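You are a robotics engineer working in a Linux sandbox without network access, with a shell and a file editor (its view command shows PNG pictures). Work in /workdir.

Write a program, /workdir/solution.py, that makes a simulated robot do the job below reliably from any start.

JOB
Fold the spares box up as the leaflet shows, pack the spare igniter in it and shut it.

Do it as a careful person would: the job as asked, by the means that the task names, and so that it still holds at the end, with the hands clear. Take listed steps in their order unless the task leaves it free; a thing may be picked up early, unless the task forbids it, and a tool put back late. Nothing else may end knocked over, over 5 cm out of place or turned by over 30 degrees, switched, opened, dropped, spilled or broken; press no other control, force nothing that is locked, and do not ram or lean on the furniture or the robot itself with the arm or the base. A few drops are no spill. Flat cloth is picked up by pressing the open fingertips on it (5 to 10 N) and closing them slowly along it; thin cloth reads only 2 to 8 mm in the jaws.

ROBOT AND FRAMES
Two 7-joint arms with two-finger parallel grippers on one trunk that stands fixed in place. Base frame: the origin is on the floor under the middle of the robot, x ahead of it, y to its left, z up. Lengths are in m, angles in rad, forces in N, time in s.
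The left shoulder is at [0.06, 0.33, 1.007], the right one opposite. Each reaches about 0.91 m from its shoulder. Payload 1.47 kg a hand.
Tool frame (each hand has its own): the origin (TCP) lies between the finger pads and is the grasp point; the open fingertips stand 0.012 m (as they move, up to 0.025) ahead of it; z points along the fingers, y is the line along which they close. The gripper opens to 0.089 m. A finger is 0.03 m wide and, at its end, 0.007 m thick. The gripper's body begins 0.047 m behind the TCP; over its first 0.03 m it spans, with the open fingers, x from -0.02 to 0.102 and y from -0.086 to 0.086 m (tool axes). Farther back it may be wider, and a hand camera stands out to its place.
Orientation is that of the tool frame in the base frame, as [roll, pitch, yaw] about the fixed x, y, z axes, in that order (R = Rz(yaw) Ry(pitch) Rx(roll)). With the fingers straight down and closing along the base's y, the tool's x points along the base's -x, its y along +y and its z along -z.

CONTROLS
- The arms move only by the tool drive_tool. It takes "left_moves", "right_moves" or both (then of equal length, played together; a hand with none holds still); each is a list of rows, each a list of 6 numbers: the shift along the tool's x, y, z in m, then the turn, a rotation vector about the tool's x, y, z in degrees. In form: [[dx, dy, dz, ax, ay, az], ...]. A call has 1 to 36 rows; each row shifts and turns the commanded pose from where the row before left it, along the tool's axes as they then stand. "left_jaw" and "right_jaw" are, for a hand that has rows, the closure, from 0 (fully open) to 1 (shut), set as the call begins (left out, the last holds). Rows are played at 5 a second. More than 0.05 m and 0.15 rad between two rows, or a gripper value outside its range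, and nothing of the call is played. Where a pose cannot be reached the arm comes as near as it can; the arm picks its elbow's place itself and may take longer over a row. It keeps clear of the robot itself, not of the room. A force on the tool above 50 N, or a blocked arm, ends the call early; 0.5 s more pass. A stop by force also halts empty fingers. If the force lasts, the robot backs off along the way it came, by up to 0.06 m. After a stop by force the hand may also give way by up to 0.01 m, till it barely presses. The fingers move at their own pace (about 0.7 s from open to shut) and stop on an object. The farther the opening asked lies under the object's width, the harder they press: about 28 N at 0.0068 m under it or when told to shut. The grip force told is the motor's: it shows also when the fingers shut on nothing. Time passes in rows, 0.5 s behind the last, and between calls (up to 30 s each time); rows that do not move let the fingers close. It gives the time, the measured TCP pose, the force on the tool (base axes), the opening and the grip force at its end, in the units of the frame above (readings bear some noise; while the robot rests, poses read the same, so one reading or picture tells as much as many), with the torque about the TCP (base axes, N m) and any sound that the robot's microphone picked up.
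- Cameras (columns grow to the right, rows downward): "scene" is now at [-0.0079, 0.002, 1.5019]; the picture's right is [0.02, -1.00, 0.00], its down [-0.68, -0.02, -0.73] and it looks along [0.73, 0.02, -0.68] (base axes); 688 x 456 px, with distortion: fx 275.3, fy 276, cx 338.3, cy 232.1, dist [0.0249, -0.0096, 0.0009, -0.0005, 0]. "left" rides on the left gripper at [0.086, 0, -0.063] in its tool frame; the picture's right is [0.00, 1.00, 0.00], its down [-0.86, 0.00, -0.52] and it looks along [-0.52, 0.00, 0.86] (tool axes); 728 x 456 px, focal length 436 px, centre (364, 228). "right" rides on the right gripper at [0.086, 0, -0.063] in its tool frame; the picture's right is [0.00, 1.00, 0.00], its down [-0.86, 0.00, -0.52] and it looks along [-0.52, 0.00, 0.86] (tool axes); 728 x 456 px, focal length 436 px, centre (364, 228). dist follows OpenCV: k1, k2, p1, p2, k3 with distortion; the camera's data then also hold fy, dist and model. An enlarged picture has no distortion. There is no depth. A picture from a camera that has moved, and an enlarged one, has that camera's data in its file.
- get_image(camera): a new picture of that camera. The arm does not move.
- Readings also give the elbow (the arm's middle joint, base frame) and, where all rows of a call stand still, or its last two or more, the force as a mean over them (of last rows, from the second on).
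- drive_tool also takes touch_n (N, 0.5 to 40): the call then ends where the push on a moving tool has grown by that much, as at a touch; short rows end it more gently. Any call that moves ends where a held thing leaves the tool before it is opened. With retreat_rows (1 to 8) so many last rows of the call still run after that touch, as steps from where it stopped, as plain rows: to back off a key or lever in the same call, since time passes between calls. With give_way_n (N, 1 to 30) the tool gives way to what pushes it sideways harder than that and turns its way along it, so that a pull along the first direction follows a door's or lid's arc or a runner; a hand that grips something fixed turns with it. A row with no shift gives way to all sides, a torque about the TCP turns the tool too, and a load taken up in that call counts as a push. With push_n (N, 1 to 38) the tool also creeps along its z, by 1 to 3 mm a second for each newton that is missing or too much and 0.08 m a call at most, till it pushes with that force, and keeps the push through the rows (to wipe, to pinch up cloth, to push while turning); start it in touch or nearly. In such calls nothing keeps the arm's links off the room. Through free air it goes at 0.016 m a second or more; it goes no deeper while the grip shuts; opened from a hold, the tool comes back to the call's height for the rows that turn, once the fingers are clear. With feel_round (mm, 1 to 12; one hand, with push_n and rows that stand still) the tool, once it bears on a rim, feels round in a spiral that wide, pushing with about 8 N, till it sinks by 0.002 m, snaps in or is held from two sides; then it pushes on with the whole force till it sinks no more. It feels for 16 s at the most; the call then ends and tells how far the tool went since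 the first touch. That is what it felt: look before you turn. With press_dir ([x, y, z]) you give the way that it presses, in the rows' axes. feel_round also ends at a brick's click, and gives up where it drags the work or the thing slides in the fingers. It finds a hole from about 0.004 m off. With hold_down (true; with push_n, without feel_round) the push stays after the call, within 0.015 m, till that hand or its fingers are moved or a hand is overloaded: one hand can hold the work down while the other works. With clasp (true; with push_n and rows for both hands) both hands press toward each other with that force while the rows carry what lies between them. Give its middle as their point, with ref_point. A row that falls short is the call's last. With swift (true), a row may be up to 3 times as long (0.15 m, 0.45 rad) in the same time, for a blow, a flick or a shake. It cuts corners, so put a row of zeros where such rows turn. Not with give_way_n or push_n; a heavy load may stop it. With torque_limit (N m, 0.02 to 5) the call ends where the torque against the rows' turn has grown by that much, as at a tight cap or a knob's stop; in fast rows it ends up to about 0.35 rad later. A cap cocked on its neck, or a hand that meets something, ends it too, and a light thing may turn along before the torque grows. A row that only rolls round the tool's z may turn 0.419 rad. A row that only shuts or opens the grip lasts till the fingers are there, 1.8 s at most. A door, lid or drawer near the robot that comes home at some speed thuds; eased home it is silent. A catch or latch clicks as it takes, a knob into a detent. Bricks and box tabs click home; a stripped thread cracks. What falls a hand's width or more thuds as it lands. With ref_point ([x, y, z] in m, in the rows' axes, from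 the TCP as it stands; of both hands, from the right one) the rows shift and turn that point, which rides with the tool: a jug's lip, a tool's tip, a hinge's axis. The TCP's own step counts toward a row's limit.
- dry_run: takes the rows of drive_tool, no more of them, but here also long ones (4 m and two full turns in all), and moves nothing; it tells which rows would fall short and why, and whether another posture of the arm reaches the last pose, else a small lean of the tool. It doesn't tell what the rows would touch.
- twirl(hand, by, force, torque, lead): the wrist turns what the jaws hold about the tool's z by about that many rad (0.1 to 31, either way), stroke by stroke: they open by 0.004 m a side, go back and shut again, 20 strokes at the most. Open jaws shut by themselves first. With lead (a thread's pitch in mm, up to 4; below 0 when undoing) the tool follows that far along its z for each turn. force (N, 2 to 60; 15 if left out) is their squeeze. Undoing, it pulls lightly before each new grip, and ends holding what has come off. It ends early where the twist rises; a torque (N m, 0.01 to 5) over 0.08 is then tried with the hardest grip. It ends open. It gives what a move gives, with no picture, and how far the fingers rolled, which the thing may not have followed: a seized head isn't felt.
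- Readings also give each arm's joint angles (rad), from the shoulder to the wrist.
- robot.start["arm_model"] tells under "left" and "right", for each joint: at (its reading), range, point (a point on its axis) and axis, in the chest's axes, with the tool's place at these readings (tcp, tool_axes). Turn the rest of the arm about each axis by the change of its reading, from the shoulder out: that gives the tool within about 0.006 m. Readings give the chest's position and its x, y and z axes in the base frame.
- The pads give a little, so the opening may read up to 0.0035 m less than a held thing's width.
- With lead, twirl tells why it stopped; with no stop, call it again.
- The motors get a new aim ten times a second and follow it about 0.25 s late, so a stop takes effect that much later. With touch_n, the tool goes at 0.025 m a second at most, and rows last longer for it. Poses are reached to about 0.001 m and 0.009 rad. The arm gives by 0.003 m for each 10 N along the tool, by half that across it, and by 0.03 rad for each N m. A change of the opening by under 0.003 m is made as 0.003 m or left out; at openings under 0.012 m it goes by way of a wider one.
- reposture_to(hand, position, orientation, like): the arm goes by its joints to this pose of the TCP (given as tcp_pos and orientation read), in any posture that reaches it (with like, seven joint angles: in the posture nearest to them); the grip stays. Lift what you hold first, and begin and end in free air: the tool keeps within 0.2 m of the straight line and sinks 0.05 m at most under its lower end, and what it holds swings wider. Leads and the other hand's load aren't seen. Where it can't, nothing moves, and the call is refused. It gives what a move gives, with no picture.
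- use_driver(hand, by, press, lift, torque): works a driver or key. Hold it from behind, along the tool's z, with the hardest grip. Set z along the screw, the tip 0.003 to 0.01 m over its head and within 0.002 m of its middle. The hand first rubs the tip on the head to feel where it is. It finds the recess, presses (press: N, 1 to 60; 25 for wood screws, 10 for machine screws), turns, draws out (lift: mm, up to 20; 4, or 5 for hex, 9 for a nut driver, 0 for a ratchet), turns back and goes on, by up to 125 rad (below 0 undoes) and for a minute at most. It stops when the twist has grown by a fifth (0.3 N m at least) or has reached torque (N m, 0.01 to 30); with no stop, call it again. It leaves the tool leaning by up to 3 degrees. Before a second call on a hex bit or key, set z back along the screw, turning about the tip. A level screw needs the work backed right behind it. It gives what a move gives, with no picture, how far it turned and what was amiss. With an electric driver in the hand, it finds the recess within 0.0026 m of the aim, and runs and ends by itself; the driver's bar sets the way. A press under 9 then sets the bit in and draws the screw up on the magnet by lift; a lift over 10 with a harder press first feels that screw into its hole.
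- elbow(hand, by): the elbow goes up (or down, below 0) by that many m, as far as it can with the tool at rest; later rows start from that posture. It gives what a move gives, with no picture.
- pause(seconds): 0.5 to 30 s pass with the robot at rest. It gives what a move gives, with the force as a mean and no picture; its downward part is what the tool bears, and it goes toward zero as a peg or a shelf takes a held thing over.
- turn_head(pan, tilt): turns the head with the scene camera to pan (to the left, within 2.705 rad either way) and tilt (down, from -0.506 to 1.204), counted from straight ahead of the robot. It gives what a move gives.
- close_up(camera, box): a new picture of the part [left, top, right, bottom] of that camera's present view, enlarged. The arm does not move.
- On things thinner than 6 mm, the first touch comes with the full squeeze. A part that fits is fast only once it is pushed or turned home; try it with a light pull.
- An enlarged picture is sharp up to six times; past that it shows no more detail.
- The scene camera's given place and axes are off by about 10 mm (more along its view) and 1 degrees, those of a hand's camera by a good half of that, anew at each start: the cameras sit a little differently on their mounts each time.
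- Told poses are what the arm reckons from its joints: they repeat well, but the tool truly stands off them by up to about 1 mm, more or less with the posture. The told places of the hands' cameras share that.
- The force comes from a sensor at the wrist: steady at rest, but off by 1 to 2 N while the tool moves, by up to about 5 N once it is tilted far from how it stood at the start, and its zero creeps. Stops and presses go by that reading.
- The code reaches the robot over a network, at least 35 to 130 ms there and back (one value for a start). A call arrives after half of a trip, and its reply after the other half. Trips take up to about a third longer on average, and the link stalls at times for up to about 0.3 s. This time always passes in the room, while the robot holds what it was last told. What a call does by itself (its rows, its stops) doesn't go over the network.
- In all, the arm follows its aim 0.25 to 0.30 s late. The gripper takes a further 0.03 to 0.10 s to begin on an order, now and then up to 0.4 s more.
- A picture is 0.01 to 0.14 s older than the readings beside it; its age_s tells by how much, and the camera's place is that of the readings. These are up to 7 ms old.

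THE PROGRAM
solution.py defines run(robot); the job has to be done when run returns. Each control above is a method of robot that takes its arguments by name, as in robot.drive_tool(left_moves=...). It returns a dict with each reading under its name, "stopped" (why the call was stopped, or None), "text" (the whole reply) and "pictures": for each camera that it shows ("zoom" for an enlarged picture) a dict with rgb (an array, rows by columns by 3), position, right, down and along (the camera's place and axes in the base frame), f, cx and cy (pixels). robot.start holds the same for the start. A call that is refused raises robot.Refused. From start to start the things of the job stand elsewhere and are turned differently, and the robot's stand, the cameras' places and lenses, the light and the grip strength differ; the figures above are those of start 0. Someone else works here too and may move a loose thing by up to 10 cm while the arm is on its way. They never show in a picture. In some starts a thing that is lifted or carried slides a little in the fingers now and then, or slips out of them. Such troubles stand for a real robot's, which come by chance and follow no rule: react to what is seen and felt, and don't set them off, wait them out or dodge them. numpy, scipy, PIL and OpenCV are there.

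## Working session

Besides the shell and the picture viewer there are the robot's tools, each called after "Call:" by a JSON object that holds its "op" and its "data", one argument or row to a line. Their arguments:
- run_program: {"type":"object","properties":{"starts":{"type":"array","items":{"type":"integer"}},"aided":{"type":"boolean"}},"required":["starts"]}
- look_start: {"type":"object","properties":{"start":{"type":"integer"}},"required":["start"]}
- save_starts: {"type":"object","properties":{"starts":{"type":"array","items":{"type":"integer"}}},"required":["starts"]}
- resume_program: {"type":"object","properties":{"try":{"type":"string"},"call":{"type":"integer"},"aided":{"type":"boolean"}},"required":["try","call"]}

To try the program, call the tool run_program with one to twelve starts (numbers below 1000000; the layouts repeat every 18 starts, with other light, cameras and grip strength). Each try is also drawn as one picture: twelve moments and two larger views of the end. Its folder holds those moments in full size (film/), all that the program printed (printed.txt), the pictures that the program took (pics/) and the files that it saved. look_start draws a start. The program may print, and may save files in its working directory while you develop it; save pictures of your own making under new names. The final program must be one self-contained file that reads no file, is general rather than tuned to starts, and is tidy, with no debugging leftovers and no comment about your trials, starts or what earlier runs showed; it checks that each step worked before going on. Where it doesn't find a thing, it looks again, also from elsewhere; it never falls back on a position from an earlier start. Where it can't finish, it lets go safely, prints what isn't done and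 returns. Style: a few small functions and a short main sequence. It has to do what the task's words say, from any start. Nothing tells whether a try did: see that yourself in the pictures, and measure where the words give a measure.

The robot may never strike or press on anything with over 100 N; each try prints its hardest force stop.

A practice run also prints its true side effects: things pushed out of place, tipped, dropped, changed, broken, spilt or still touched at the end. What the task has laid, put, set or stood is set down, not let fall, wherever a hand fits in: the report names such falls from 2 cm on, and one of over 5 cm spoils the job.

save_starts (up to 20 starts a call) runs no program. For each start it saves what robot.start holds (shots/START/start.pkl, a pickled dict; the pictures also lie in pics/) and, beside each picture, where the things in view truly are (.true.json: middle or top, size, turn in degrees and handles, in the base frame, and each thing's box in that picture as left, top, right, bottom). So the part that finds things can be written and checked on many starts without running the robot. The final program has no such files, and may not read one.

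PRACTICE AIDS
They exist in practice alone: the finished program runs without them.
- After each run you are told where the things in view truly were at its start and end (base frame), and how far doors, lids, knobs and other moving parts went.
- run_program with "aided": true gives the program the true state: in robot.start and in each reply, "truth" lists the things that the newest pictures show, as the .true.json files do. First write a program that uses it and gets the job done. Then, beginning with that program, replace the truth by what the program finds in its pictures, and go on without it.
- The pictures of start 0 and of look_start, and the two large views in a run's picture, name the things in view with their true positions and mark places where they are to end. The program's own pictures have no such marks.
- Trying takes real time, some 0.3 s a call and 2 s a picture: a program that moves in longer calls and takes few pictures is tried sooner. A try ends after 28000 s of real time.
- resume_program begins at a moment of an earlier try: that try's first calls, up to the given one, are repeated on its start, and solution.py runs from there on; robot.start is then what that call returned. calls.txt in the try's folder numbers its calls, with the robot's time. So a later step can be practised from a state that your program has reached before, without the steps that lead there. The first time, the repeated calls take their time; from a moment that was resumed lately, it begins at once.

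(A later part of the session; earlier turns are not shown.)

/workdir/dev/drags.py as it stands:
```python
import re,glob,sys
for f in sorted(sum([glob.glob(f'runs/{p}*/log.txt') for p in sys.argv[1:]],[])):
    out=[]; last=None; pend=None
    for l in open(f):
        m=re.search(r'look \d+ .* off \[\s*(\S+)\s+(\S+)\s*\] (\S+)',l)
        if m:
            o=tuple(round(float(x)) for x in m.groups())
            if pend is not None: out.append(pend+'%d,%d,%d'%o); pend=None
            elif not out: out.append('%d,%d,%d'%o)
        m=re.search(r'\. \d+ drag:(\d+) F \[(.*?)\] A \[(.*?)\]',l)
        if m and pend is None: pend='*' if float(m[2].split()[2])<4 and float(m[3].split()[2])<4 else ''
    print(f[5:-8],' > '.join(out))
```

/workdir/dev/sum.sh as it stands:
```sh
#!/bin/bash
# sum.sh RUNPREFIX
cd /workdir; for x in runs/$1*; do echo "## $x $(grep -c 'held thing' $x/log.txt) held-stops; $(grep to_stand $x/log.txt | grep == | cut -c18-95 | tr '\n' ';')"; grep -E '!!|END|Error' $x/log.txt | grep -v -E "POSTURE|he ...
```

```bash
cd /workdir && dev/sum.sh 062; python3 dev/drags.py 062; for x in runs/062*; do grep -h 'fit q' $x/log.txt | awk '{print $3}' | sort -n | head -5 | tr '\n' ' '; grep -h '   igniter' $x/log.txt | sed 's/.*err//' | tr -s ' ' | tr '\n' ' '; echo; done; grep -h 'near side' runs/062_start2004/log.txt runs/062_start2027/log.txt
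```

```text
## runs/062_start2004 0 held-stops; call 99 t 175 err [ 1.4 -0.7 -0.5] -0.2 [465.4  29.3 740.3] q;
  !!TROUBLE 165 carry_out not standing as it should: near side
END 168 
Stopped because not standing as it should: near side. Not done: fold the near side up; fold the far side up; fold the near back ear in; fold the far back ear in; fold the near front ear in; fold the far front ear in; roll the front wall over the ears; seat the tabs in their slots; fold the back wall up; fold the wings and the flap in; pack the igniter; shut the lid.
## runs/062_start2009 2 held-stops; call 108 t 202 err [ 0.5 -0.4 -1.1] -0.4 [431.5 -98.4 739.7] q;
  !!NEAR 304 leaflet 4 left ['fold_wings_and_flap', 'fold_wing', 'go']
  !!NEAR 309 leaflet 14 left ['w', 'fold_wings_and_flap', 'go']
END 362 
## runs/062_start2027 0 held-stops; call 112 t 212 err [-1.2  0.2 -0.3] -0.5 [414.8 -74.8 740.5] q;
  !!TROUBLE 182 carry_out not standing as it should: near side
END 185 
Stopped because not standing as it should: near side. Not done: fold the near side up; fold the far side up; fold the near back ear in; fold the far back ear in; fold the near front ear in; fold the far front ear in; roll the front wall over the ears; seat the tabs in their slots; fold the back wall up; fold the wings and the flap in; pack the igniter; shut the lid.
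## runs/062_start2038 3 held-stops; call 111 t 205 err [-1.1 -1.  -0.7] 0.4 [482.9  35.  740.1] q;
  !!TROUBLE 33 play the right hand lost its hold
END 373 
## runs/062_start2045 4 held-stops; call 109 t 202 err [-1.8 -0.  -0.4] -0.0 [430.2 -93.  740.4] q;
  !!TROUBLE 291 roll_front the inner wall did not come down against the front wall
  !!TROUBLE 323 roll_front the inner wall did not come down against the front wall
END 333 
Stopped because the inner wall did not come down against the front wall. Not done: roll the front wall over the ears; seat the tabs in their slots; fold the back wall up; fold the wings and the flap in; pack the igniter; shut the lid.
## runs/062_start2049 2 held-stops; call 93 t 174 err [ 0.2  0.2 -0.8] 0.7 [383.2  30.2 740. ] q;
END 347 
062_start2004 47,-7,-22 > 30,-4,-14 > 15,-1,-6 > 6,-1,-2 > 2,-1,-1
062_start2009 20,-287,9 > 20,-202,7 > 18,-113,5 > 10,-21,2 > 2,-2,0
062_start2027 35,-262,9 > 27,-174,7 > 20,-87,4 > 10,-6,2 > 2,-1,0
062_start2038 56,246,-20 > 42,176,-15 > 29,106,-9 > 15,35,-3 > 4,5,-1
062_start2045 21,-283,9 > 19,-198,7 > 16,-109,5 > 10,-20,2 > 3,-2,1
062_start2049 14,-27,-40 > 16,-16,-24 > 14,-4,-10 > 8,-1,-4 > 3,0,-1
0.64 0.77 0.79 0.79 0.79  [0.4 0.4] 0  [-2.3 0.6] 0 
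0.91 0.91 0.91 0.91 0.91  [ 2. -3.] 1  [-1.8 -2.4] 0  [-0.7 1.5] 0  [-0.8 1.2] 0  [ 1.4 -3.1] 0 
0.57 0.60 0.62 0.73 0.74  [-1.9 -1.5] 0  [-3.9 -1.8] 0  [-2.1 -0.3] 0 
0.88 0.91 0.91 0.92 0.92  [-0.5 0.6] 0  [-0.9 0.3] -0  [-3.2 -0. ] 1  [-3.2 -0. ] 1  [ 0.7 -0.2] 0 
0.87 0.87 0.88 0.89 0.90  [ 0.6 -2.7] 0  [-2.8 -1.9] 0  [-2. 1.9] 0 
0.83 0.86 0.87 0.88 0.89  [-1. 4.1] 1  [-3.7 2.7] 0  [-3.7 2.7] 0  [0.4 0.5] 1 
   fit q 0.64 {'near side': 45}
   fit q 0.79 {'near side': 30}
   fit q 0.79 {'near side': 41}
   fit q 0.83 {'near side': 40}
  !!TROUBLE 165 carry_out not standing as it should: near side
   fit q 0.62 {'near side': 47}
   fit q 0.73 {'near side': 45}
   fit q 0.79 {'near side': 44}
   fit q 0.80 {'near side': 46}
  !!TROUBLE 182 carry_out not standing as it should: near side
```

```bash
cd /workdir && sed -n '/== fold_ear(1, -1)/,/TROUBLE/p' runs/062_start2045/log.txt | sed 's/|.*//' | tr -s ' ' | cut -c1-130; echo; sed -n '/== fold_ear(1, -1)/,/== roll/p' runs/062_start2009/log.txt | sed 's/|.*//' | tr -s ' '| cut -c1-130 | tail -n 28 | head -16
```

```text
== fold_ear(1, -1) call 213 t 469 err [-1.3 0.1 -0.4] -0.1 [419.7 -92.9 740.4] q
 . 214 arrive:632 F [ 0.7 -0.2 0.3] A [-0. -0.8 0.8] o 88.8 0.0 
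 fit q 0.95 
 look 215 err [-1.2 0.2 -0.4] -0.0 off [-7.3 -2.4] 0.9
 . 216 lower:617 F [ 0.7 -0.2 -0.1] A [ 0.1 -0.5 0.7] o 88.8 0.0 
 . 217 shift<touch:480 F [0. 0.1 1.3] A [-0.1 -0.6 0.6] o 88.8 0.0 
 . 218 shift<touch:480 F [ 0.2 -0.1 0.8] A [-0. -0.8 1.4] o 88.8 0.0 
 . 219 shift<bear:489 F [0.3 0.2 1. ] A [-2.6 1.7 13.5] o 88.8 0.0 
 . 220 shift<bear:489 F [ 0.2 -0. 0.5] A [-5.1 2.7 24.9] o 88.8 0.0 
 . 221 shift<bear:489 F [ 0.1 -0.3 0.6] A [-2.2 2. 21.1] o 88.8 0.0 
 . 222 shift<bear:489 F [ 0.1 -0.2 0.5] A [-1.2 2. 22.5] o 88.8 0.0 
 . 223 pry_up:943 F [ 0.4 -1.4 2.5] A [-1.6 2.2 22.8] o 88.8 0.0 
 . 224 shift<feel_edge:925 F [ 0.4 -0.6 1.4] A [-1.2 1.8 22.5] o 88.8 0.0 
 . 225 shift<feel_edge:925 F [ 0.2 -1.8 3.2] A [-1.1 1.9 22.1] o 88.8 0.0 
 . 226 shift<feel_edge:925 F [-0.1 -3.7 3.7] A [-1.2 2. 22.4] o 88.8 0.0 
 . 227 shift<feel_edge:925 F [-0.8 -6.9 4.9] A [-1. 1.9 22.2] o 89.2 0.0 
 . 228 shift<feel_edge:925 F [-1.3 -9.6 3.9] A [-1. 1.9 22.2] o 89.2 0.0 
 . 229 pry_up:946 F [ 0.6 -0.1 0.7] A [-1.1 2.8 22.2] o 88.8 0.0 WT=16 
 . 230 pry_up:947 F [ 0.5 -0.3 0.7] A [-1.1 2.6 22.4] o 88.8 0.0 
 . 231 raise_front:1031 F [ 0.1 -2.6 2.9] A [-1. 2.6 22.2] o 88.8 0.0 FW=48 WT=44 IW=13 
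 . 232 raise_front:1031 F [ 0.4 -2.5 2.1] A [-0.9 2.6 22.1] o 88.8 0.0 FW=56 
 . 233 raise_front:1032 F [ 0.5 -0.1 0.6] A [-1.3 2.7 23. ] o 88.8 0.0 FW=25 WT=22 IW=3 
 . 234 roll_front:1057 F [ 0.8 -0.2 -0.1] A [-1.2 3.3 22.6] o 88.8 0.0 
 . 235 roll_front:1058 F [ 0.5 -0. 1.1] A [-0.6 1.8 22. ] o 46.8 0.0 
 . 236 roll_front:1059 F [ 0.6 -1.6 1.1] A [-0.7 1.9 21.8] o 46.8 0.0 FW=70 WT=33 IW=7 
 . 237 roll_front:1063 F [0.6 1.1 4.4] A [-0.7 1.9 22. ] o 49.1 0.0 rfe=89 lfe=89 RS=86 LS=86 FW=87 WT=61 IW=74 
 . 238 grip<roll_front:1064 F [ 0.1 -3.2 4.6] A [-0.6 2. 21.8] o 32.8 0.0 rfe=92 lfe=92 FW=90 WT=57 IW=86 
 !!STOP 239 roll_front:1065 stopped in row 4 (left hand): the held thing left the tool; the commanded pose is now the measured one
 . 239 roll_front:1065 F [-0.2 1.4 -1. ] A [ 0.1 -1.3 4.3] o 36.7 0.0 rfe=89 lfe=89 FW=88 IW=89 
 . 240 roll_front:1065 F [1.2 2.5 0.6] A [-1.3 -1.2 24.4] o 35.3 0.0 WT=50 IW=97 
 . 241 grip<roll_front:1066 F [-0.3 -3.5 1.7] A [-1.2 -1. 24.2] o 28.3 0.0 IW=106 
 . 242 roll_front:1067 F [2. 1.5 0.5] A [-1.3 -1.2 24.3] o 27.5 0.0 
 . 243 grip<squeeze_front:1038 F [ 0.7 -8.1 0.5] A [-1.3 0.5 24.3] o 9.2 0.0 RS=88 LS=88 FW=91 WT=58 IW=121 
 . 244 grip<squeeze_front:1038 F [ 0.5 -7.7 0.5] A [-1.4 0.8 24.4] o 9.2 0.0 
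 . 245 shift<bear:489 F [ 0.9 -7.5 0.7] A [ 0.6 0.7 21.4] o 9.2 0.0 
 . 246 shift<bear:489 F [ 1.8 -4.5 0.6] A [ 0.3 0.9 21.8] o 9.2 0.0 
 . 247 shift<bear:489 F [ 1.1 -2.1 -0.1] A [ 0.1 1. 22.3] o 9.2 0.0 WT=60 
 . 248 grip<roll_front:1069 F [-0.1 1.5 1.5] A [ 0.6 0.6 21.4] o 31.5 0.0 FW=89 WT=49 IW=111 
 . 249 roll_front:1070 F [ 0.3 -0. 0.6] A [ 0.5 0.6 21.4] o 31.3 0.0 rfe=86 lfe=86 RS=83 LS=83 FW=52 WT=32 IW=68 
 . 250 release_floor:952 F [ 0.5 -0. 0.5] A [-0. -0.6 0.1] o 31.3 0.0 
 . 251 leave:622 F [ 0.5 -0. 0.3] A [ 0.2 -0.6 0.4] o 31.3 0.0 
 fit q 0.94 {'front': 50, 'top': 79, 'inner': 89}
 look 252 err [-1.5 -0.2 0.6] -0.1 off [-6.6 -2. ] 1.0
 . 253 arrive:632 F [ 0.3 -0.2 0.6] A [-0. -0.6 0.5] o 88.8 0.0 
 fit q 0.88 
 look 254 err [-1.6 -0. 0.6] -0.1 off [-6.7 -2.1] 0.9
 . 255 lower:617 F [ 0.6 -0.1 0.8] A [-0. -0.4 0.7] o 88.8 0.0 
 . 256 shift<touch:480 F [0.6 0.3 0.5] A [-0.3 -0.3 1.8] o 88.8 0.0 
 . 257 shift<bear:489 F [0.4 0.1 0.5] A [-3.3 2.5 14.4] o 88.8 0.0 
 . 258 shift<bear:489 F [0.3 0.1 0.5] A [-4.2 2.9 22.1] o 88.8 0.0 
 . 259 shift<bear:489 F [ 0.4 -0.1 0.5] A [-3. 1.1 23.1] o 88.8 0.0 
 . 260 shift<bear:489 F [0.4 0.3 0.6] A [-1.6 2.2 22.6] o 88.8 0.0 
 . 261 roll_front:1057 F [ 0.3 -0.4 1. ] A [-1.6 2.3 22.4] o 88.8 0.0 
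 . 262 roll_front:1058 F [ 0.8 -0.5 0.7] A [-1.5 2.1 22.3] o 47.3 0.0 
 . 263 roll_front:1059 F [ 0.3 -0.5 0.7] A [-1.4 2. 22.3] o 47.3 0.0 
 . 264 roll_front:1063 F [0.5 1.3 6.6] A [-1.4 2. 22.5] o 50.8 0.0 rfe=107 lfe=92 RS=92 LS=88 FW=75 WT=40 IW=79 
 . 265 grip<roll_front:1064 F [0.2 3.5 6.4] A [-1.1 1.5 22.1] o 38.4 0.0 rfe=97 lfe=88 LS=90 FW=70 IW=83 
 . 266 roll_front:1065 F [1. 6.1 8.5] A [-1.1 1.4 22. ] o 39.7 0.0 rfe=93 WT=37 IW=85 
 . 267 grip<roll_front:1066 F [ 0.3 5.6 10.4] A [-0.7 1. 21.7] o 38.0 0.0 rfe=89 
 . 268 roll_front:1067 F [ 0.8 10.2 8.6] A [-0.6 0.7 21.6] o 37.6 0.0 
 . 269 grip<squeeze_front:1038 F [-0.3 7.8 11.9] A [-0.1 -0.1 21.3] o 34.4 0.0 RS=90 FW=66 
 . 270 grip<squeeze_front:1038 F [-0.3 7.6 12.1] A [-0. -0.1 21.4] o 34.4 0.0 
 . 271 shift<bear:489 F [-0.5 2.6 5.7] A [-0.2 -0.1 21.6] o 34.0 0.0 FW=60 
 . 272 shift<bear:489 F [0.2 2.1 3.2] A [-0.1 -0.3 21.5] o 34.0 0.0 FW=58 
 . 273 shift<bear:489 F [0.8 0.3 1.9] A [-0.3 -0.1 21.7] o 34.0 0.0 rfe=87 FW=56 
 . 274 shift<bear:489 F [1.4 1.1 2. ] A [-0.4 -0.2 21.8] o 34.0 0.0 
 . 275 shift<bear:489 F [-0.9 1. 2.2] A [-0.3 0. 21.7] o 34.0 0.0 lfe=86 RS=88 LS=88 FW=52 IW=83 
 . 276 shift<bear:489 F [0.1 0.8 2. ] A [-0.3 0. 21.8] o 34.0 0.0 rfe=85 FW=48 
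 . 277 shift<bear:489 F [0.7 0.6 2.4] A [-0.3 0. 21.6] o 34.0 0.0 rfe=83 lfe=83 FW=45 
 . 278 shift<bear:489 F [-0.4 1.2 1.3] A [-0.2 0. 21.8] o 34.0 0.0 lfe=81 RS=84 LS=85 FW=42 IW=81 
 . 279 shift<bear:489 F [0.9 1.2 1.3] A [-0.2 -0.1 21.5] o 34.0 0.0 lfe=77 LS=82 FW=40 IW=79 
 . 280 shift<bear:489 F [0.8 1.8 1.3] A [-0. -0.2 21.4] o 34.0 0.0 lfe=74 LS=80 FW=38 WT=35 IW=76 
 . 281 shift<bear:489 F [-0.3 1.3 1.5] A [-0.2 -0.2 21.7] o 34.0 0.0 lfe=71 LS=78 IW=74 
 . 282 shift<bear:489 F [1. 1.3 1.7] A [ 0.2 -0.4 21.2] o 34.0 0.0 lfe=68 LS=76 FW=36 WT=33 IW=70 
 !!STOP 283 shift<bear:489 stopped in row 2 (left hand): the held thing left the tool; the commanded pose is now the measured one
 . 283 shift<bear:489 F [0.7 0.7 0.6] A [-0.5 -0.2 4. ] o 34.0 0.0 lfe=64 LS=73 WT=31 IW=66 
 . 284 shift<bear:489 F [0.7 0.9 0.5] A [-3.4 -0. 25.4] o 34.0 0.0 
 !!STOP 285 shift<bear:489 stopped in row 2 (left hand): the held thing left the tool; the commanded pose is now the measured one
 . 285 shift<bear:489 F [0.8 0.2 1. ] A [-0.7 -0.1 4.6] o 34.0 0.0 lfe=61 LS=71 FW=33 WT=29 IW=63 
 . 286 shift<bear:489 F [-1.5 -0.1 1.6] A [-3.2 -0.1 25.7] o 34.0 0.0 
 . 287 shift<bear:489 F [0.8 0.6 1. ] A [-3.3 -0. 25.9] o 34.0 0.0 lfe=68 IW=59 
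 !!STOP 288 grip<roll_front:1069 stopped in row 1 (left hand): the held thing left the tool; the commanded pose is now the measure
 . 288 grip<roll_front:1069 F [0.1 0.3 2.6] A [-0.9 0. 4.6] o 31.5 0.0 lfe=85 FW=6 WT=33 IW=83 
 . 289 grip<roll_front:1069 F [0.7 1.4 3.2] A [-1.6 -0.5 25. ] o 31.3 0.0 FW=0 IW=85 
 . 290 roll_front:1070 F [0.6 0.2 0.8] A [-1.6 -0.3 25. ] o 29.6 0.0 FW=16 WT=30 IW=67 
 . 291 release_floor:952 F [ 0.4 -0. 0.8] A [-0.3 -0.2 0.4] o 29.6 0.0 
 !!TROUBLE 291 roll_front the inner wall did not come down against the front wall

 . 237 raise_front:1031 F [ 0.7 -1.9 1.6] A [-1.3 4.6 22.9] o 88.9 0.0 FW=53 WT=48 
 . 238 raise_front:1032 F [-0.1 0.2 0.1] A [-1.3 4.4 22.9] o 88.9 0.0 FW=23 WT=25 IW=5 
 . 239 roll_front:1057 F [-0.1 -0.2 0.9] A [-1.4 5. 22.9] o 88.9 0.0 
 . 240 roll_front:1058 F [-0.2 -0.1 0.7] A [-0.8 3.6 22.2] o 47.6 0.0 
 . 241 roll_front:1059 F [-0.3 -1.6 0.6] A [-1.1 3.8 22.7] o 47.6 0.0 FW=65 WT=39 IW=10 
 . 242 roll_front:1063 F [-0.3 1.1 5.1] A [-0.6 3.3 22.1] o 48.8 0.0 rfe=93 lfe=93 RS=90 LS=90 FW=91 WT=98 IW=33 
 . 243 grip<roll_front:1064 F [-0.9 -2.1 5.7] A [-0.5 3.4 22.1] o 35.1 0.0 IW=40 
 !!STOP 244 roll_front:1065 stopped in row 3 (left hand): the held thing left the tool; the commanded pose is now the measured one
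 . 244 roll_front:1065 F [0.2 0.1 0.2] A [-0.5 1.8 4.6] o 35.1 0.0 rfe=91 lfe=91 IW=47 
 . 245 roll_front:1065 F [-0.3 0. 3.8] A [-2.9 3.1 25.7] o 34.7 0.0 IW=49 
 . 246 grip<roll_front:1066 F [ 0.9 -2.8 3.1] A [-2.7 3.1 25.5] o 27.7 0.0 IW=58 
 . 247 roll_front:1067 F [2.8 1.6 1.3] A [-2.8 3. 25.6] o 27.3 0.0 
 . 248 grip<squeeze_front:1038 F [-0.4 -4. 3. ] A [-2.6 3.2 25.5] o 22.6 0.0 FW=89 WT=88 IW=74 
 . 249 grip<squeeze_front:1038 F [-0.9 -4.6 3.1] A [-2.6 3.1 25.6] o 21.8 0.0 WT=86 IW=77 
 . 250 shift<bear:489 F [ 0.1 -5.6 4. ] A [ 0.1 1.3 22. ] o 19.9 0.0 WT=81 IW=85 
 . 251 shift<bear:489 F [ 0.5 -6.9 2.1] A [ 0. 1.6 22.2] o 10.9 0.0 RS=88 LS=88 WT=70 IW=109 
```

```bash
cd /workdir && ls && ls src dev && wc -l src/* && cat src/a_*.py src/b_*.py
```

```text
__pycache__
dev
dev_ok037
pics
runs
shots
solution.py
src
src_038
src_039
src_044
src_046
src_050
src_058
start0
dev:
clear.py
drags.py
e1.py
e2.py
e3.py
e4.py
h.py
harness.py
kin.py
lg.sh
lib0.py
m0.py
mk.sh
model.py
mont.py
off.py
s1.py
s2.py
s3.py
s4.py
s5.py
s6.py
st.py
st.sh
sum.sh
t1.py
t10.py
t11.py
t12.py
t13.py
t14.py
t15.py
t16.py
t17.py
t18.py
t2.py
t3.py
t4.py
t5.py
t6.py
t7.py
t8.py
t9.py
top.py
x.py

src:
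a_base.py
b_vision.py
c_plan.py
d_robot.py
e_setup.py
f_fold.py
g_main.py
  159 src/a_base.py
  222 src/b_vision.py
   45 src/c_plan.py
  257 src/d_robot.py
  225 src/e_setup.py
  335 src/f_fold.py
   79 src/g_main.py
 1322 total
"""Fold the spares box as the leaflet shows, pack the spare igniter in it and shut it.

Hand poses are given in the box frame: its origin lies under the middle of the box's floor,
Y points to the lid, X away from the robot and Z up. The "fore" hand works from the front
wall's end of the blank and the "aft" hand from the lid's end. If the lid lies to the robot's
right the frame is mirrored and the hands swap roles. Lengths are in m, angles in degrees.
"""
import re

import cv2
import numpy as np
from scipy import ndimage, optimize, stats
from scipy.spatial.transform import Rotation

CARD = 0.003                    # thickness of the card
WALL = 0.051                    # height of the folded walls
HALF_WIDTH = 0.0865             # from the floor's middle to a side's crease
HALF_DEPTH = 0.0665             # and to the front or back wall's crease
IGNITER_HEIGHT = 0.026          # of its body
OPEN = 0.0888                   # widest opening of the jaws
SHUT_TIP = 0.025                # from the grasp point to the shut fingertips
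REACH = 0.70                    # from a shoulder to an upright hand, seen from above
HOVER = 0.14                    # hands travel this high over the bench
SET_TIME = 12                   # seconds for which a crease is held so that it sets
BENCH_GUESS = 0.75              # first guess of a bench's height, replaced by measurement
POSTURE = [0.0, 0.0, 0.0, 1.8, 0.0, 1.2, 0.0]
UP = np.array([0.0, 0.0, 1.0])


class Trouble(Exception):
    """A step did not go as it should."""


# ---------------------------------------------------------------- geometry

def sin(degrees):
    return np.sin(np.radians(degrees))


def cos(degrees):
    return np.cos(np.radians(degrees))


def unit(vector):
    return np.asarray(vector, float) / np.linalg.norm(vector)


def pose(position=(0, 0, 0), rotation=np.eye(3)):
    matrix = np.eye(4)
    matrix[:3, :3], matrix[:3, 3] = rotation, position
    return matrix


def shifted(matrix, offset):
    return pose(offset) @ matrix


def turn_about(point, turn):
    """The motion that turns about a point by a rotation vector."""
    rotation = Rotation.from_rotvec(turn, degrees=True).as_matrix()
    return pose(point - rotation @ point, rotation)


def apply(matrix, points):
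    return np.asarray(points, float) @ matrix[:3, :3].T + matrix[:3, 3]


def twist(start, end):
    """Shift and rotation vector that lead from one pose to another, in the first one's axes."""
    step = np.linalg.inv(start) @ end
    return step[:3, 3], Rotation.from_matrix(step[:3, :3]).as_rotvec(degrees=True)


def between(start, end, share):
    shift, turn = twist(start, end)
    return start @ pose(share * shift) @ turn_about(np.zeros(3), share * turn)


def tip_length(opening):
    return np.interp(opening, [0.03, 0.05, 0.07, OPEN], [SHUT_TIP, 0.023, 0.019, 0.012])


def tool(tip, lean=(0, 0), camera=(1, 0), opening=0.0):
    """A hand with its fingertips at tip, its wrist leaning toward +X and +Y by lean."""
    z = -unit([*np.tan(np.radians(lean)), 1])
    y = unit(np.cross(z, [*camera, 0]))
    return pose(tip - tip_length(opening) * z, np.c_[np.cross(y, z), y, z])


def pad(tip, side, lean, camera, opening=OPEN):
    """An open hand with the inner edge of one fingertip, the one toward side, at tip."""
    hand = tool(tip, lean, camera, opening)
    across = hand[:3, 1]
    return shifted(hand, -opening / 2 * across * np.sign(across @ side))


# ---------------------------------------------------------------- the blank

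def cut_panels():
    """name: (parent, point on the hinge, outward direction, outline), in mm on the flat blank."""
    def strip(half, start, end):
        return [(half, start), (half, end), (-half, end), (-half, start)]

    def both(half):
        return half + [(-x, y) for x, y in reversed(half)]

    inner = [(83.7, -121), (81.1, -167.5), (65, -167.5), (65, -170.5), (30, -170.5), (30, -167.5)]
    wing = [(82, 231.5), (123, 215.6), (123, 165), (116, 150), (106.2, 135), (96.5, 125), (82, 117)]
    panels = {
        "floor": (None, (0, 0), (0, 1), strip(86.5, -66.5, 66.5)),
        "front": ("floor", (0, -66.5), (0, -1), strip(87.8, -66.5, -115)),
        "top": ("front", (0, -115), (0, -1), strip(85.5, -115, -121)),
        "inner": ("top", (0, -121), (0, -1), both(inner)),
        "back": ("floor", (0, 66.5), (0, 1), strip(87.1, 66.5, 115)),
        "lid": ("back", (0, 115), (0, 1), strip(83.5, 115, 238)),
        "flap": ("lid", (0, 238), (0, 1), both([(77.7, 238), (66.3, 279)])),
    }
    for s, name in ((-1, "near"), (1, "far")):
        side = [(86.5, -63), (134.5, -63), (134.5, 63), (86.5, 63)]
        panels[f"{name} side"] = ("floor", (86.5 * s, 0), (s, 0), [(s * x, y) for x, y in side])
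        panels[f"{name} wing"] = ("lid", (82 * s, 0), (s, 0), [(s * x, y) for x, y in wing])
        for e, end, far in ((-1, "front", 123), (1, "back", 117)):
            ear = [(89.7, 63), (132.7, 63), (132.7, far - 20), (122.6, far), (89.7, far)]
            panels[f"{name} {end} ear"] = (f"{name} side", (0, 63 * e), (0, e),
                                           [(s * x, e * y) for x, y in ear])
    return panels


def along_outline(corners, spacing=7):
    """Points (m) round a panel's lower and upper face."""
    ends = np.array(corners + corners[:1], float)
    ring = np.vstack([np.linspace(a, b, int(np.linalg.norm(b - a) / spacing) + 1, endpoint=False)
                      for a, b in zip(ends, ends[1:])]) / 1000
    return [np.c_[ring, np.full(len(ring), z)] for z in (0, CARD)]


PANELS = cut_panels()
FACES = {name: along_outline(panel[3]) for name, panel in PANELS.items()}


def folded(angles):
    """How each panel has moved from its place on the flat blank, given the creases' angles."""
    frames = {None: np.eye(4)}
    for name, (parent, point, out, _) in PANELS.items():
        frames[name] = frames[parent]
        if angles.get(name):
            hinge = np.r_[np.array(point) / 1000, CARD / 2]
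            turn = angles[name] * np.array([out[1], -out[0], 0])
            frames[name] = frames[parent] @ turn_about(hinge, turn)
    return frames


def box_faces(box, angles):
    frames = folded(angles)
    return [apply(box @ frames[name], face) for name in PANELS for face in FACES[name]]


def nudged(box, x, y, yaw, z=0.0):
    return shifted(turn_about(box[:3, 3], yaw * UP) @ box, [x, y, z])


# ---------------------------------------------------------------- seeing

MAP_CORNER = np.array([0.1, -0.8])
MAP_CELLS = (1000, 1600)


def to_cells(places):
    return (np.asarray(places)[..., :2] - MAP_CORNER) * 1000


def to_places(cells):
    return np.asarray(cells) / 1000 + MAP_CORNER


def morph(mask, operation, size):
    return cv2.morphologyEx(mask.astype("u1"), operation, np.ones((size, size), "u1")) > 0


def depth_in(mask):
    return cv2.distanceTransform(mask.astype("u1"), cv2.DIST_L2, cv2.DIST_MASK_PRECISE)


def sample(image, cells):
    return ndimage.map_coordinates(image, np.transpose(cells), float, order=1, mode="nearest")


def camera_of(picture):
    return pose(picture["position"], np.c_[picture["right"], picture["down"], picture["along"]])


class View:
    """A picture laid flat on the bench as a map of 1 mm cells, sorted by colour."""

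    def __init__(self, picture, level, correction=np.eye(4)):
        self.camera = camera = correction @ camera_of(picture)
        self.eye, self.level = camera[:3, 3], level
        lens = np.array([[picture["f"], 0, picture["cx"]], [0, picture["f"], picture["cy"]], [0, 0, 1]])
        grid = np.c_[[0, 0.001, 0], [0.001, 0, 0], np.r_[MAP_CORNER, level] - self.eye]
        flat = cv2.warpPerspective(picture["rgb"], lens @ camera[:3, :3].T @ grid, MAP_CELLS[::-1],
                                   flags=cv2.INTER_LINEAR | cv2.WARP_INVERSE_MAP)
        red, green, blue = cv2.split(cv2.GaussianBlur(flat.astype("f4"), (0, 0), 1))
        self.card = morph((red > green + 1) & (red > 1.25 * blue + 3), cv2.MORPH_CLOSE, 7)
        self.mat = morph((green > 1.38 * red + 2) & (green > 1.05 * blue), cv2.MORPH_OPEN, 5) & ~self.card
        self.blue = (blue > 1.12 * green + 3) & (blue > 1.3 * red)
        other = morph(~self.card & ~self.mat, cv2.MORPH_OPEN, 5)
        self.plain = ~morph(other, cv2.MORPH_DILATE, 7)
        self.outside = cv2.GaussianBlur(depth_in(~self.card) - depth_in(~self.mat), (0, 0), 1.2)

    def cells(self, points):
        """Where points in space show on the map."""
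        rays = points - self.eye
        return to_cells(self.eye + rays * (self.level - self.eye[2]) / rays[..., 2:])

    def point(self, cell, height):
        """The point at that height over the bench that shows in a cell."""
        ray = np.r_[to_places(cell), self.level] - self.eye
        return self.eye + ray * (1 + height / ray[2])

    def shape(self, faces):
        mask = np.zeros(MAP_CELLS, "u1")
        for face in faces:
            cv2.fillPoly(mask, [np.round(self.cells(face)[:, ::-1] * 16).astype("i4")], 1, shift=4)
        return morph(mask, cv2.MORPH_CLOSE, 7)

    def rim(self, faces):
        """Which of the faces' points lie on their outline and are not hidden."""
        edge = ~morph(self.shape(faces), cv2.MORPH_ERODE, 3) & self.plain
        cells = np.clip(np.round(self.cells(np.vstack(faces))), 0, np.array(MAP_CELLS) - 1).astype(int)
        return edge[cells[:, 0], cells[:, 1]]

    def agreement(self, faces):
        """Card less mat under the faces, in square mm."""
        shape = self.shape(faces)
        return np.count_nonzero(shape & self.card) - np.count_nonzero(shape & self.mat)

    def misses(self, faces):
        """How far (mm) the faces' outline lies from the card's, point by point."""
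        return sample(self.outside, self.cells(np.vstack(faces)[self.rim(faces)]))


def fit_outline(views, faces_of, spread):
    """The changes, each about as large as its spread, that lay a model on the card in all views."""
    change = np.zeros(len(spread))
    for tolerance in (8, 4, 2, 1.5):
        rims = [view.rim(faces) for view, faces in zip(views, faces_of(change * spread))]

        def errors(change):
            miss = np.hstack([sample(view.outside, view.cells(np.vstack(faces)[rim]))
                              for view, faces, rim in zip(views, faces_of(change * spread), rims)])
            return np.r_[np.sign(miss) * tolerance * np.sqrt(np.log1p((miss / tolerance) ** 2)), 3 * change]

        change = optimize.least_squares(errors, change, ftol=1e-4, max_nfev=20).x
    return change * spread


def search_box(view, box, angles, turns):
    """The box's rough place anywhere on the map, trying it turned by each of turns."""
    def coarse(mask):
        return cv2.resize(mask.astype("f4"), None, fx=0.25, fy=0.25, interpolation=cv2.INTER_AREA)

    evidence = coarse(view.card) - coarse(view.mat)
    found = []
    for turn in turns:
        trial = nudged(box, 0, 0, turn)
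        shape = coarse(view.shape(box_faces(trial, angles)))
        left, top, width, height = cv2.boundingRect((shape > 0).astype("u1"))
        score = cv2.filter2D(evidence, -1, shape[top:top + height, left:left + width],
                             anchor=(0, 0), borderType=cv2.BORDER_CONSTANT)
        row, column = np.unravel_index(score.argmax(), score.shape)
        found.append((score.max(), shifted(trial, [0.004 * (row - top), 0.004 * (column - left), 0])))
    return max(found, key=lambda entry: entry[0])[1]


def fit_box(view, box, angles, rise=0.0):
    """The box's place and the angles of its bent creases, refined, and the share of outline that fits."""
    names = [name for name in angles if angles[name]]

    def state(change):
        bent = {name: angles[name] + by for name, by in zip(names, change[4:])}
        return nudged(box, *change[:4]), {**angles, **bent}

    spread = np.r_[0.02, 0.02, 5, rise, [6] * len(names)]
    box, angles = state(fit_outline([view], lambda change: [box_faces(*state(change))], spread))
    miss = view.misses(box_faces(box, angles))
    return box, angles, np.count_nonzero(np.abs(miss) < 3) / max(len(miss), 80)


def slip(camera, change):
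    """The small motion (shift, then turn) given in a camera's own axes."""
    return camera @ turn_about(np.zeros(3), change[3:]) @ pose(change[:3]) @ np.linalg.inv(camera)


def align_cameras(hand_views, scene_view, box):
    """The flat blank's true place, and the motion that corrects the scene camera, which sees it at box.

    The hand's camera has seen the blank from opposite sides, which cancels the error of its mount.
    """
    start = search_box(hand_views[0], box, {}, [0])

    def from_hand(change):
        place = nudged(start, *change[:4])
        return [box_faces(slip(view.camera, change[4:]) @ place, {}) for view in hand_views]

    def from_scene(change):
        return [box_faces(slip(scene_view.camera, change) @ box, {})]

    change = fit_outline(hand_views, from_hand, np.r_[0.03, 0.03, 5, 0.03, [0.004] * 3, [0.5] * 3])
    true_box = nudged(start, *change[:4])
    change = fit_outline([scene_view], from_scene, np.r_[[0.02] * 3, [1.5] * 3])
    return true_box, true_box @ np.linalg.inv(slip(scene_view.camera, change) @ box)


def igniter_cells(view):
    """The hull of the blue patch that is most like the igniter in size."""
    blue = morph(view.blue, cv2.MORPH_CLOSE, 15).astype("u1")
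    hulls = map(cv2.convexHull, cv2.findContours(blue, cv2.RETR_EXTERNAL, cv2.CHAIN_APPROX_SIMPLE)[0])
    hulls = [hull for hull in hulls
             if 95 < max(cv2.minAreaRect(hull)[1]) < 190 and cv2.contourArea(hull) > 3000]
    return min(hulls, key=lambda hull: abs(cv2.contourArea(hull) - 7000), default=None)


def igniter_in(view):
    """The igniter's place on the bench, its x axis along its length, or None."""
    hull = igniter_cells(view)
    if hull is None:
        return None
    corners = cv2.boxPoints(cv2.minAreaRect(hull))[:, ::-1]
    dx, dy = max(corners[1] - corners[0], corners[2] - corners[1], key=np.linalg.norm)
    moments = cv2.moments(hull)
    middle = view.point(np.array([moments["m01"], moments["m10"]]) / moments["m00"], IGNITER_HEIGHT / 2)
    return pose([*middle[:2], view.level], Rotation.from_euler("z", np.arctan2(dy, dx)).as_matrix())


class Bench:
    """The bench's front edge and the free room on it."""

    def __init__(self, view, box):
        free = (view.mat | view.card).astype("u1")
        hull = igniter_cells(view)
        if hull is not None:
            free |= morph(cv2.fillConvexPoly(np.zeros_like(free), hull, 1), cv2.MORPH_DILATE, 25)
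        parts = ndimage.label(morph(morph(free, cv2.MORPH_CLOSE, 21), cv2.MORPH_OPEN, 25))[0]
        top = parts == parts[tuple(to_cells(box[:3, 3]).astype(int))]
        columns = np.flatnonzero(top.any(axis=0))[::10]
        x, y = to_places(np.c_[top[:, columns].argmax(axis=0), columns]).T
        self.slope, self.front = stats.siegelslopes(x, y)
        self.distance = (depth_in(top) - depth_in(~top)) / 1000
        self.view = view

    def room(self, places):
        return sample(self.distance, to_cells(places))

    def stand(self, y, mirrored):
        """The box square to the front edge at y, with its near side hanging over that edge."""
        square = turn_about(np.zeros(3), -np.degrees(np.arctan(self.slope)) * UP)
        place = pose([self.front + self.slope * y, y, self.view.level]) @ square @ pose([0.105, 0, 0])
        return place @ np.diag([1, -1 if mirrored else 1, 1, 1])


def measure_creases(view, box, angles, creases):
    """The angles at which the named creases cover the card best, staying near those expected."""
    found = dict(angles)
    for name in 2 * creases:
        found[name] = max(np.r_[0:140:10, angles[name]], key=lambda angle: (
            view.agreement(box_faces(box, {**found, name: angle})) - 8 * abs(angle - angles[name])))
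    return found


def locate_box(view, box, angles, creases):
    """Like fit_box, but it measures the named creases afresh and finds a box that was moved."""
    fits = []
    for searching in (False, True):
        start = search_box(view, box, angles, range(-40, 41, 4)) if searching else box
        fit = fit_box(view, start, angles)
        if creases:
            fit = fit_box(view, fit[0], measure_creases(view, fit[0], angles, creases))
        fits.append(fit)
        if fit[2] > 0.8:
            break
    return max(fits, key=lambda fit: fit[2])
```

```bash
cd /workdir && cat src/c_*.py src/d_*.py
```

```text
# ---------------------------------------------------------------- choosing places

def spare_reach(side, places):
    """How much reach the left (1) or right (-1) arm has left at these places."""
    return REACH - np.linalg.norm(np.asarray(places)[..., :2] - [0.06, 0.33 * side], axis=-1)


def choose_stand(bench, box):
    """Where to fold the box: between the shoulders, in reach of both arms and with room on all sides."""
    mirrored = box[1, 1] < 0
    fore_side = 1 if mirrored else -1
    swept = [[0, -0.21, 0], [0.15, -0.12, 0], [0.2, -0.015, 0],
             [0.25, 0.05, 0], [0.14, 0.25, 0], [0, 0.25, 0]]

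    def merit(stand):
        room = bench.room(apply(stand, swept))
        reach = np.r_[spare_reach(fore_side, apply(stand, [[0.13, -0.014, 0]])),
                      spare_reach(-fore_side, apply(stand, [[0.13, 0.1, 0], [0, -0.064, 0]]))]
        ease = np.minimum(reach, 0.04) + 5 * np.minimum(reach, 0.01)
        return np.minimum(room, 0.03).sum() + ease.sum() - 0.08 * abs(stand[1, 3] + 0.03 * fore_side)

    return max((bench.stand(y, mirrored) for y in np.arange(-0.3, 0.3, 0.005)), key=merit)


def choose_spot(bench, near, sides, boxes, stand=None):
    """A free spot for the igniter near a place, within reach of the arms on the given sides.

    It is clear of the blank at each of boxes and, given a stand, beyond the room
    that the fore hand needs there.
    """
    spots = np.mgrid[0.2:0.9:0.01, -0.7:0.7:0.01, :1].reshape(3, -1).T
    taken = np.any([bench.view.shape(box_faces(box, {})) for box in boxes], axis=0)
    from_blank = depth_in(~taken) / 1000
    margins = [spare_reach(side, spots) for side in sides]
    for end in (spots + [0.045, 0, 0], spots - [0.045, 0, 0]):
        margins += [bench.room(end) - 0.035, sample(from_blank, to_cells(end)) - 0.035]
    margins.append(bench.room(spots + [0.11, 0, 0]) - 0.02)
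    if stand is not None:
        x, y, _ = apply(np.linalg.inv(stand), spots).T
        margins.append(np.maximum(-0.27 - y, np.minimum(x - 0.24, -0.15 - y)))
    distance = np.linalg.norm(spots[:, :2] - near[:2], axis=1)
    merit = np.minimum(np.min(margins, axis=0), 0.025) - 0.03 * distance
    return np.r_[spots[merit.argmax(), :2], bench.view.level]


# ---------------------------------------------------------------- the robot

class Hand:
    """One arm. Its poses and forces are in the box frame, all but measured() and target."""

    def __init__(self, job, name, side):
        self.job, self.name, self.side = job, name, side
        self.target = self.measured()
        self.holds = False

    def told(self, key):
        return self.job.reading[f"{self.name}_{key}"]

    def measured(self):
        return pose(self.told("tcp_pos"), Rotation.from_euler("xyz", self.told("orientation")).as_matrix())

    def at(self):
        return self.job.to_box(self.measured())

    def aim(self):
        return self.job.to_box(self.target)

    def force(self):
        return self.job.box[:3, :3].T @ self.told("contact_force")

    def tip(self, side=(0, 0, 0)):
        """The middle between the fingertips or, given a side, the inner edge of the one there."""
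        hand, opening = self.at(), self.told("opening")
        return apply(hand, [0, opening / 2 * np.sign(hand[:3, 1] @ side), tip_length(opening)])

    def go(self, way, opening=None, **options):
        return self.job.go({self: way}, {} if opening is None else {self: opening}, **options)

    def shift(self, offset, **options):
        return self.go(shifted(self.aim(), offset), **options)

    def grip(self, opening):
        """Set the jaws and tell how far open they end up."""
        self.go(self.aim(), opening)
        if opening == 0:
            self.go(self.aim(), opening)
            self.holds = self.told("opening") > 0.001
        return self.told("opening")

    def check_hold(self):
        if self.holds and self.told("opening") < 0.001:
            self.holds = False
            raise Trouble(f"the {self.name} hand lost its hold")

    def touch(self, depth=0.03, force=2):
        """Go down until the hand, or what it holds, meets something."""
        if not self.shift(-depth * UP, touch_n=force, step=0.002):
            raise Trouble(f"the {self.name} hand felt nothing under it")

    def bear(self, wanted, tries=5):
        """Creep until the work pushes back on the hand with the wanted force."""
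        for _ in range(tries):
            excess = self.force() - wanted
            if np.linalg.norm(excess) < 2.5:
                break
            self.shift(np.clip(excess * [0.0003, 0.0003, 0.0004], -0.006, 0.006), step=0.003)

    def over(self, work):
        """The waiting place for a working pose: high up and on the hand's own side of the box."""
        x, y, z = work[:3, 3]
        y = min(y, -0.09) if self is self.job.fore else max(y, 0.11)
        top = np.vstack(box_faces(np.eye(4), self.job.angles))[:, 2].max()
        return pose([x, y, max(z, HOVER, top + 0.07)], work[:3, :3])

    def way_to(self, goal):
        """A way to a pose that crosses the bench at its front, clear of what stands farther back."""
        ends = self.target, self.job.to_base(goal)
        if abs(ends[0][1, 3] - ends[1][1, 3]) < 0.1:
            return [goal]
        lane = self.job.stand[0, 3] + 0.02
        return [self.job.to_box(shifted(end, [min(0, lane - end[0, 3]), 0, 0])) for end in ends] + [goal]

    def home(self):
        return self.job.to_box(tool([0.36, 0.46 * self.side, self.job.box[2, 3] + 0.26]))

    def untwist(self):
        """From near its home, bring the arm there with the elbow up and the wrist straight."""
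        home = self.job.to_base(self.home())
        self.job.call("reposture_to", hand=self.name, position=home[:3, 3].tolist(), like=POSTURE,
                      orientation=Rotation.from_matrix(home[:3, :3]).as_euler("xyz").tolist())
        self.target = self.measured()

    def view(self):
        picture = self.job.robot.get_image(camera=self.name)["pictures"][self.name]
        return View(picture, self.job.box[2, 3])

    def lean_to_reach(self, place):
        """How the wrist has to lean (base frame) for the fingers to get to a place."""
        shoulder = unit([0.06, 0.33 * self.side] - place[:2])
        return np.clip(200 * (0.02 - spare_reach(self.side, place)), 0, 25) * shoulder


def steeply(low, high):
    """A pose on the way between two others that makes the low end of the way steep."""
    return shifted(between(low, high, 0.3), 0.4 * (high[2, 3] - low[2, 3]) * UP)


def sweep(way, step, turn):
    """Poses through the ways of all hands in step, none more than step or turn from the last."""
    paths = [[poses[0]] for poses in way]
    for leg in range(1, max(map(len, way))):
        ends = [(path[-1], poses[min(leg, len(poses) - 1)]) for path, poses in zip(paths, way)]
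        lengths = np.linalg.norm([twist(*pair) for pair in ends], axis=2) / [step, turn]
        count = max(1, int(np.ceil(lengths.max() - 1e-6)))
        for path, pair in zip(paths, ends):
            path += [between(*pair, k / count) for k in range(1, count + 1)]
    return paths


class Job:
    """The robot, and what it knows of the box."""

    def __init__(self, robot):
        self.robot, self.reading = robot, robot.start
        self.left, self.right = self.hands = Hand(self, "left", 1), Hand(self, "right", -1)
        self.fore, self.aft = self.right, self.left
        self.box = self.stand = pose([0.55, 0, BENCH_GUESS])
        self.angles = dict.fromkeys(PANELS, 0)
        self.scene = robot.start["pictures"]["scene"]
        self.correction = np.eye(4)
        self.bench = self.spot = None
        self.clicks = 0

    def mirror(self):
        return np.diag([1, np.sign(np.linalg.det(self.box)), 1, 1])

    def to_base(self, hand_pose):
        return self.box @ hand_pose @ self.mirror()

    def to_box(self, hand_pose):
        return np.linalg.inv(self.box) @ hand_pose @ self.mirror()

    def call(self, control, **arguments):
        try:
            self.reading = getattr(self.robot, control)(**arguments)
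        except self.robot.Refused as refusal:
            raise Trouble(f"{control} was refused: {refusal}") from refusal
        self.clicks += self.reading["text"].count("click")

    def wait(self, seconds):
        self.call("pause", seconds=seconds)

    def go(self, ways, openings=None, step=0.04, turn=7, **options):
        """Drive hands together, each through its poses. Tells whether a touch ended the move."""
        for hand, opening in (openings or {}).items():
            options[f"{hand.name}_jaw"] = 0.0 if opening >= OPEN else 1 - opening / 0.094
            hand.holds = False
        ways = {hand: [*map(self.to_base, np.reshape(way, (-1, 4, 4)))] for hand, way in ways.items()}
        hitches = 0
        while any(ways.values()):
            aims = {hand: [hand.target] for hand in self.hands}
            paths = dict(zip(ways, sweep([aims[hand] + way for hand, way in ways.items()], step, turn)))
            played = self.play({hand: path[:37] for hand, path in paths.items()}, options)
            ways = {hand: path[played + 1:] for hand, path in paths.items()}
            stopped = self.reading["stopped"] or ""
            hitches += bool(stopped) or "out of reach" in self.reading["text"]
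            if "left the tool" in stopped and hitches < 4:
                ways = {**aims, **{hand: path[played:] for hand, path in paths.items()}}
            elif "limit" in stopped or "block" in stopped or hitches >= 4:
                raise Trouble(stopped or "an arm cannot reach the work")
            elif stopped:
                return True
        return False

    def play(self, paths, options):
        """One call of the robot. Notes where the hands now aim and tells how many rows were played."""
        rows = {f"{hand.name}_moves": [np.hstack(twist(a, b)).tolist() for a, b in zip(path, path[1:])]
                for hand, path in paths.items()}
        self.call("drive_tool", **rows, **options)
        text = self.reading["text"]
        last = re.search(r"(?:stopped in|as the arm can:) row (\d+)", f"{self.reading['stopped']} {text}")
        played = int(last[1]) if last else max(map(len, rows.values()))
        for hand, path in paths.items():
            hand.target = path[played]
        for hand in self.hands:
            if self.reading["stopped"] or f"{hand.name} hand out of reach" in text:
                hand.target = hand.measured()
        for hand in self.hands:
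            hand.check_hold()
        return played

    def lower(self, ways):
        """Take hands down where nothing should be in their way."""
        if self.go(ways, step=0.01, touch_n=8):
            raise Trouble("a hand came down on something")

    def leave(self, *hands):
        """Take hands up out of the work."""
        self.go({hand: [steeply(hand.aim(), hand.over(hand.aim())), hand.over(hand.aim())]
                 for hand in hands or self.hands}, step=0.03)

    def go_home(self):
        self.go({hand: shifted(hand.aim(), max(0, 0.22 - hand.aim()[2, 3]) * UP) for hand in self.hands})
        self.go({hand: hand.way_to(hand.home()) for hand in self.hands})

    def arrive(self, poses, openings):
        """Bring hands to their working poses from above, following the box if it has been moved."""
        for _ in range(3):
            self.go({hand: hand.over(work) for hand, work in poses.items()}, openings)
            before = self.box
            self.look()
            shift, turn = twist(before, self.box)
            if np.linalg.norm(shift) < 0.012 and abs(turn[2]) < 3:
                self.lower({hand: [hand.over(work), steeply(work, hand.over(work)), work]
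                            for hand, work in poses.items()})
                return
        raise Trouble("the box does not stay in its place")

    def view(self, middle, half):
        """The scene camera's enlarged view of the square of that half width round a point."""
        corners = middle + half * np.array([[1, 1, 0], [1, -1, 0], [-1, 1, 0], [-1, -1, 0]])
        rays = apply(np.linalg.inv(self.correction @ camera_of(self.scene)), corners)
        pixels = self.scene["f"] * rays[:, :2] / rays[:, 2:] + [self.scene["cx"], self.scene["cy"]]
        pixels = np.clip(pixels, 0, self.scene["rgb"].shape[1::-1])
        frame = [int(edge) for edge in (*pixels.min(axis=0), *pixels.max(axis=0))]
        picture = self.robot.close_up(camera="scene", box=frame)["pictures"]["zoom"]
        return View(picture, self.box[2, 3], self.correction)

    def survey(self):
        return self.view(np.array([0.75, 0.05, self.box[2, 3]]), 0.5)

    def views(self, middle=None, half=0.2):
        """Ever more searching looks: close up, at the whole bench with the hands away, from the hands."""
        if middle is not None:
            yield self.view(middle, half)
        yield self.survey()
        self.go_home()
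        yield self.survey()
        for hand in self.hands:
            hand.go(self.to_box(tool([0.42, 0.18 * hand.side, self.box[2, 3] + 0.36], (-35, 0))))
            view = hand.view()
            hand.go(hand.home())
            yield view

    def look(self, *creases):
        """Find where the box stands now, and measure the angles of the named creases."""
        for view in self.views(apply(self.box, [0, 0.05, 0.03]), 0.26):
            box, angles, share = locate_box(view, self.box, self.angles, creases)
            if share > 0.7:
                self.box = box
                self.angles.update({name: angles[name] for name in creases})
                return
        raise Trouble("the box is not to be seen")

    def find_igniter(self, near=None):
        for view in self.views(near):
            igniter = igniter_in(view)
            if igniter is not None:
                return igniter
        raise Trouble("the igniter is not to be seen")
```

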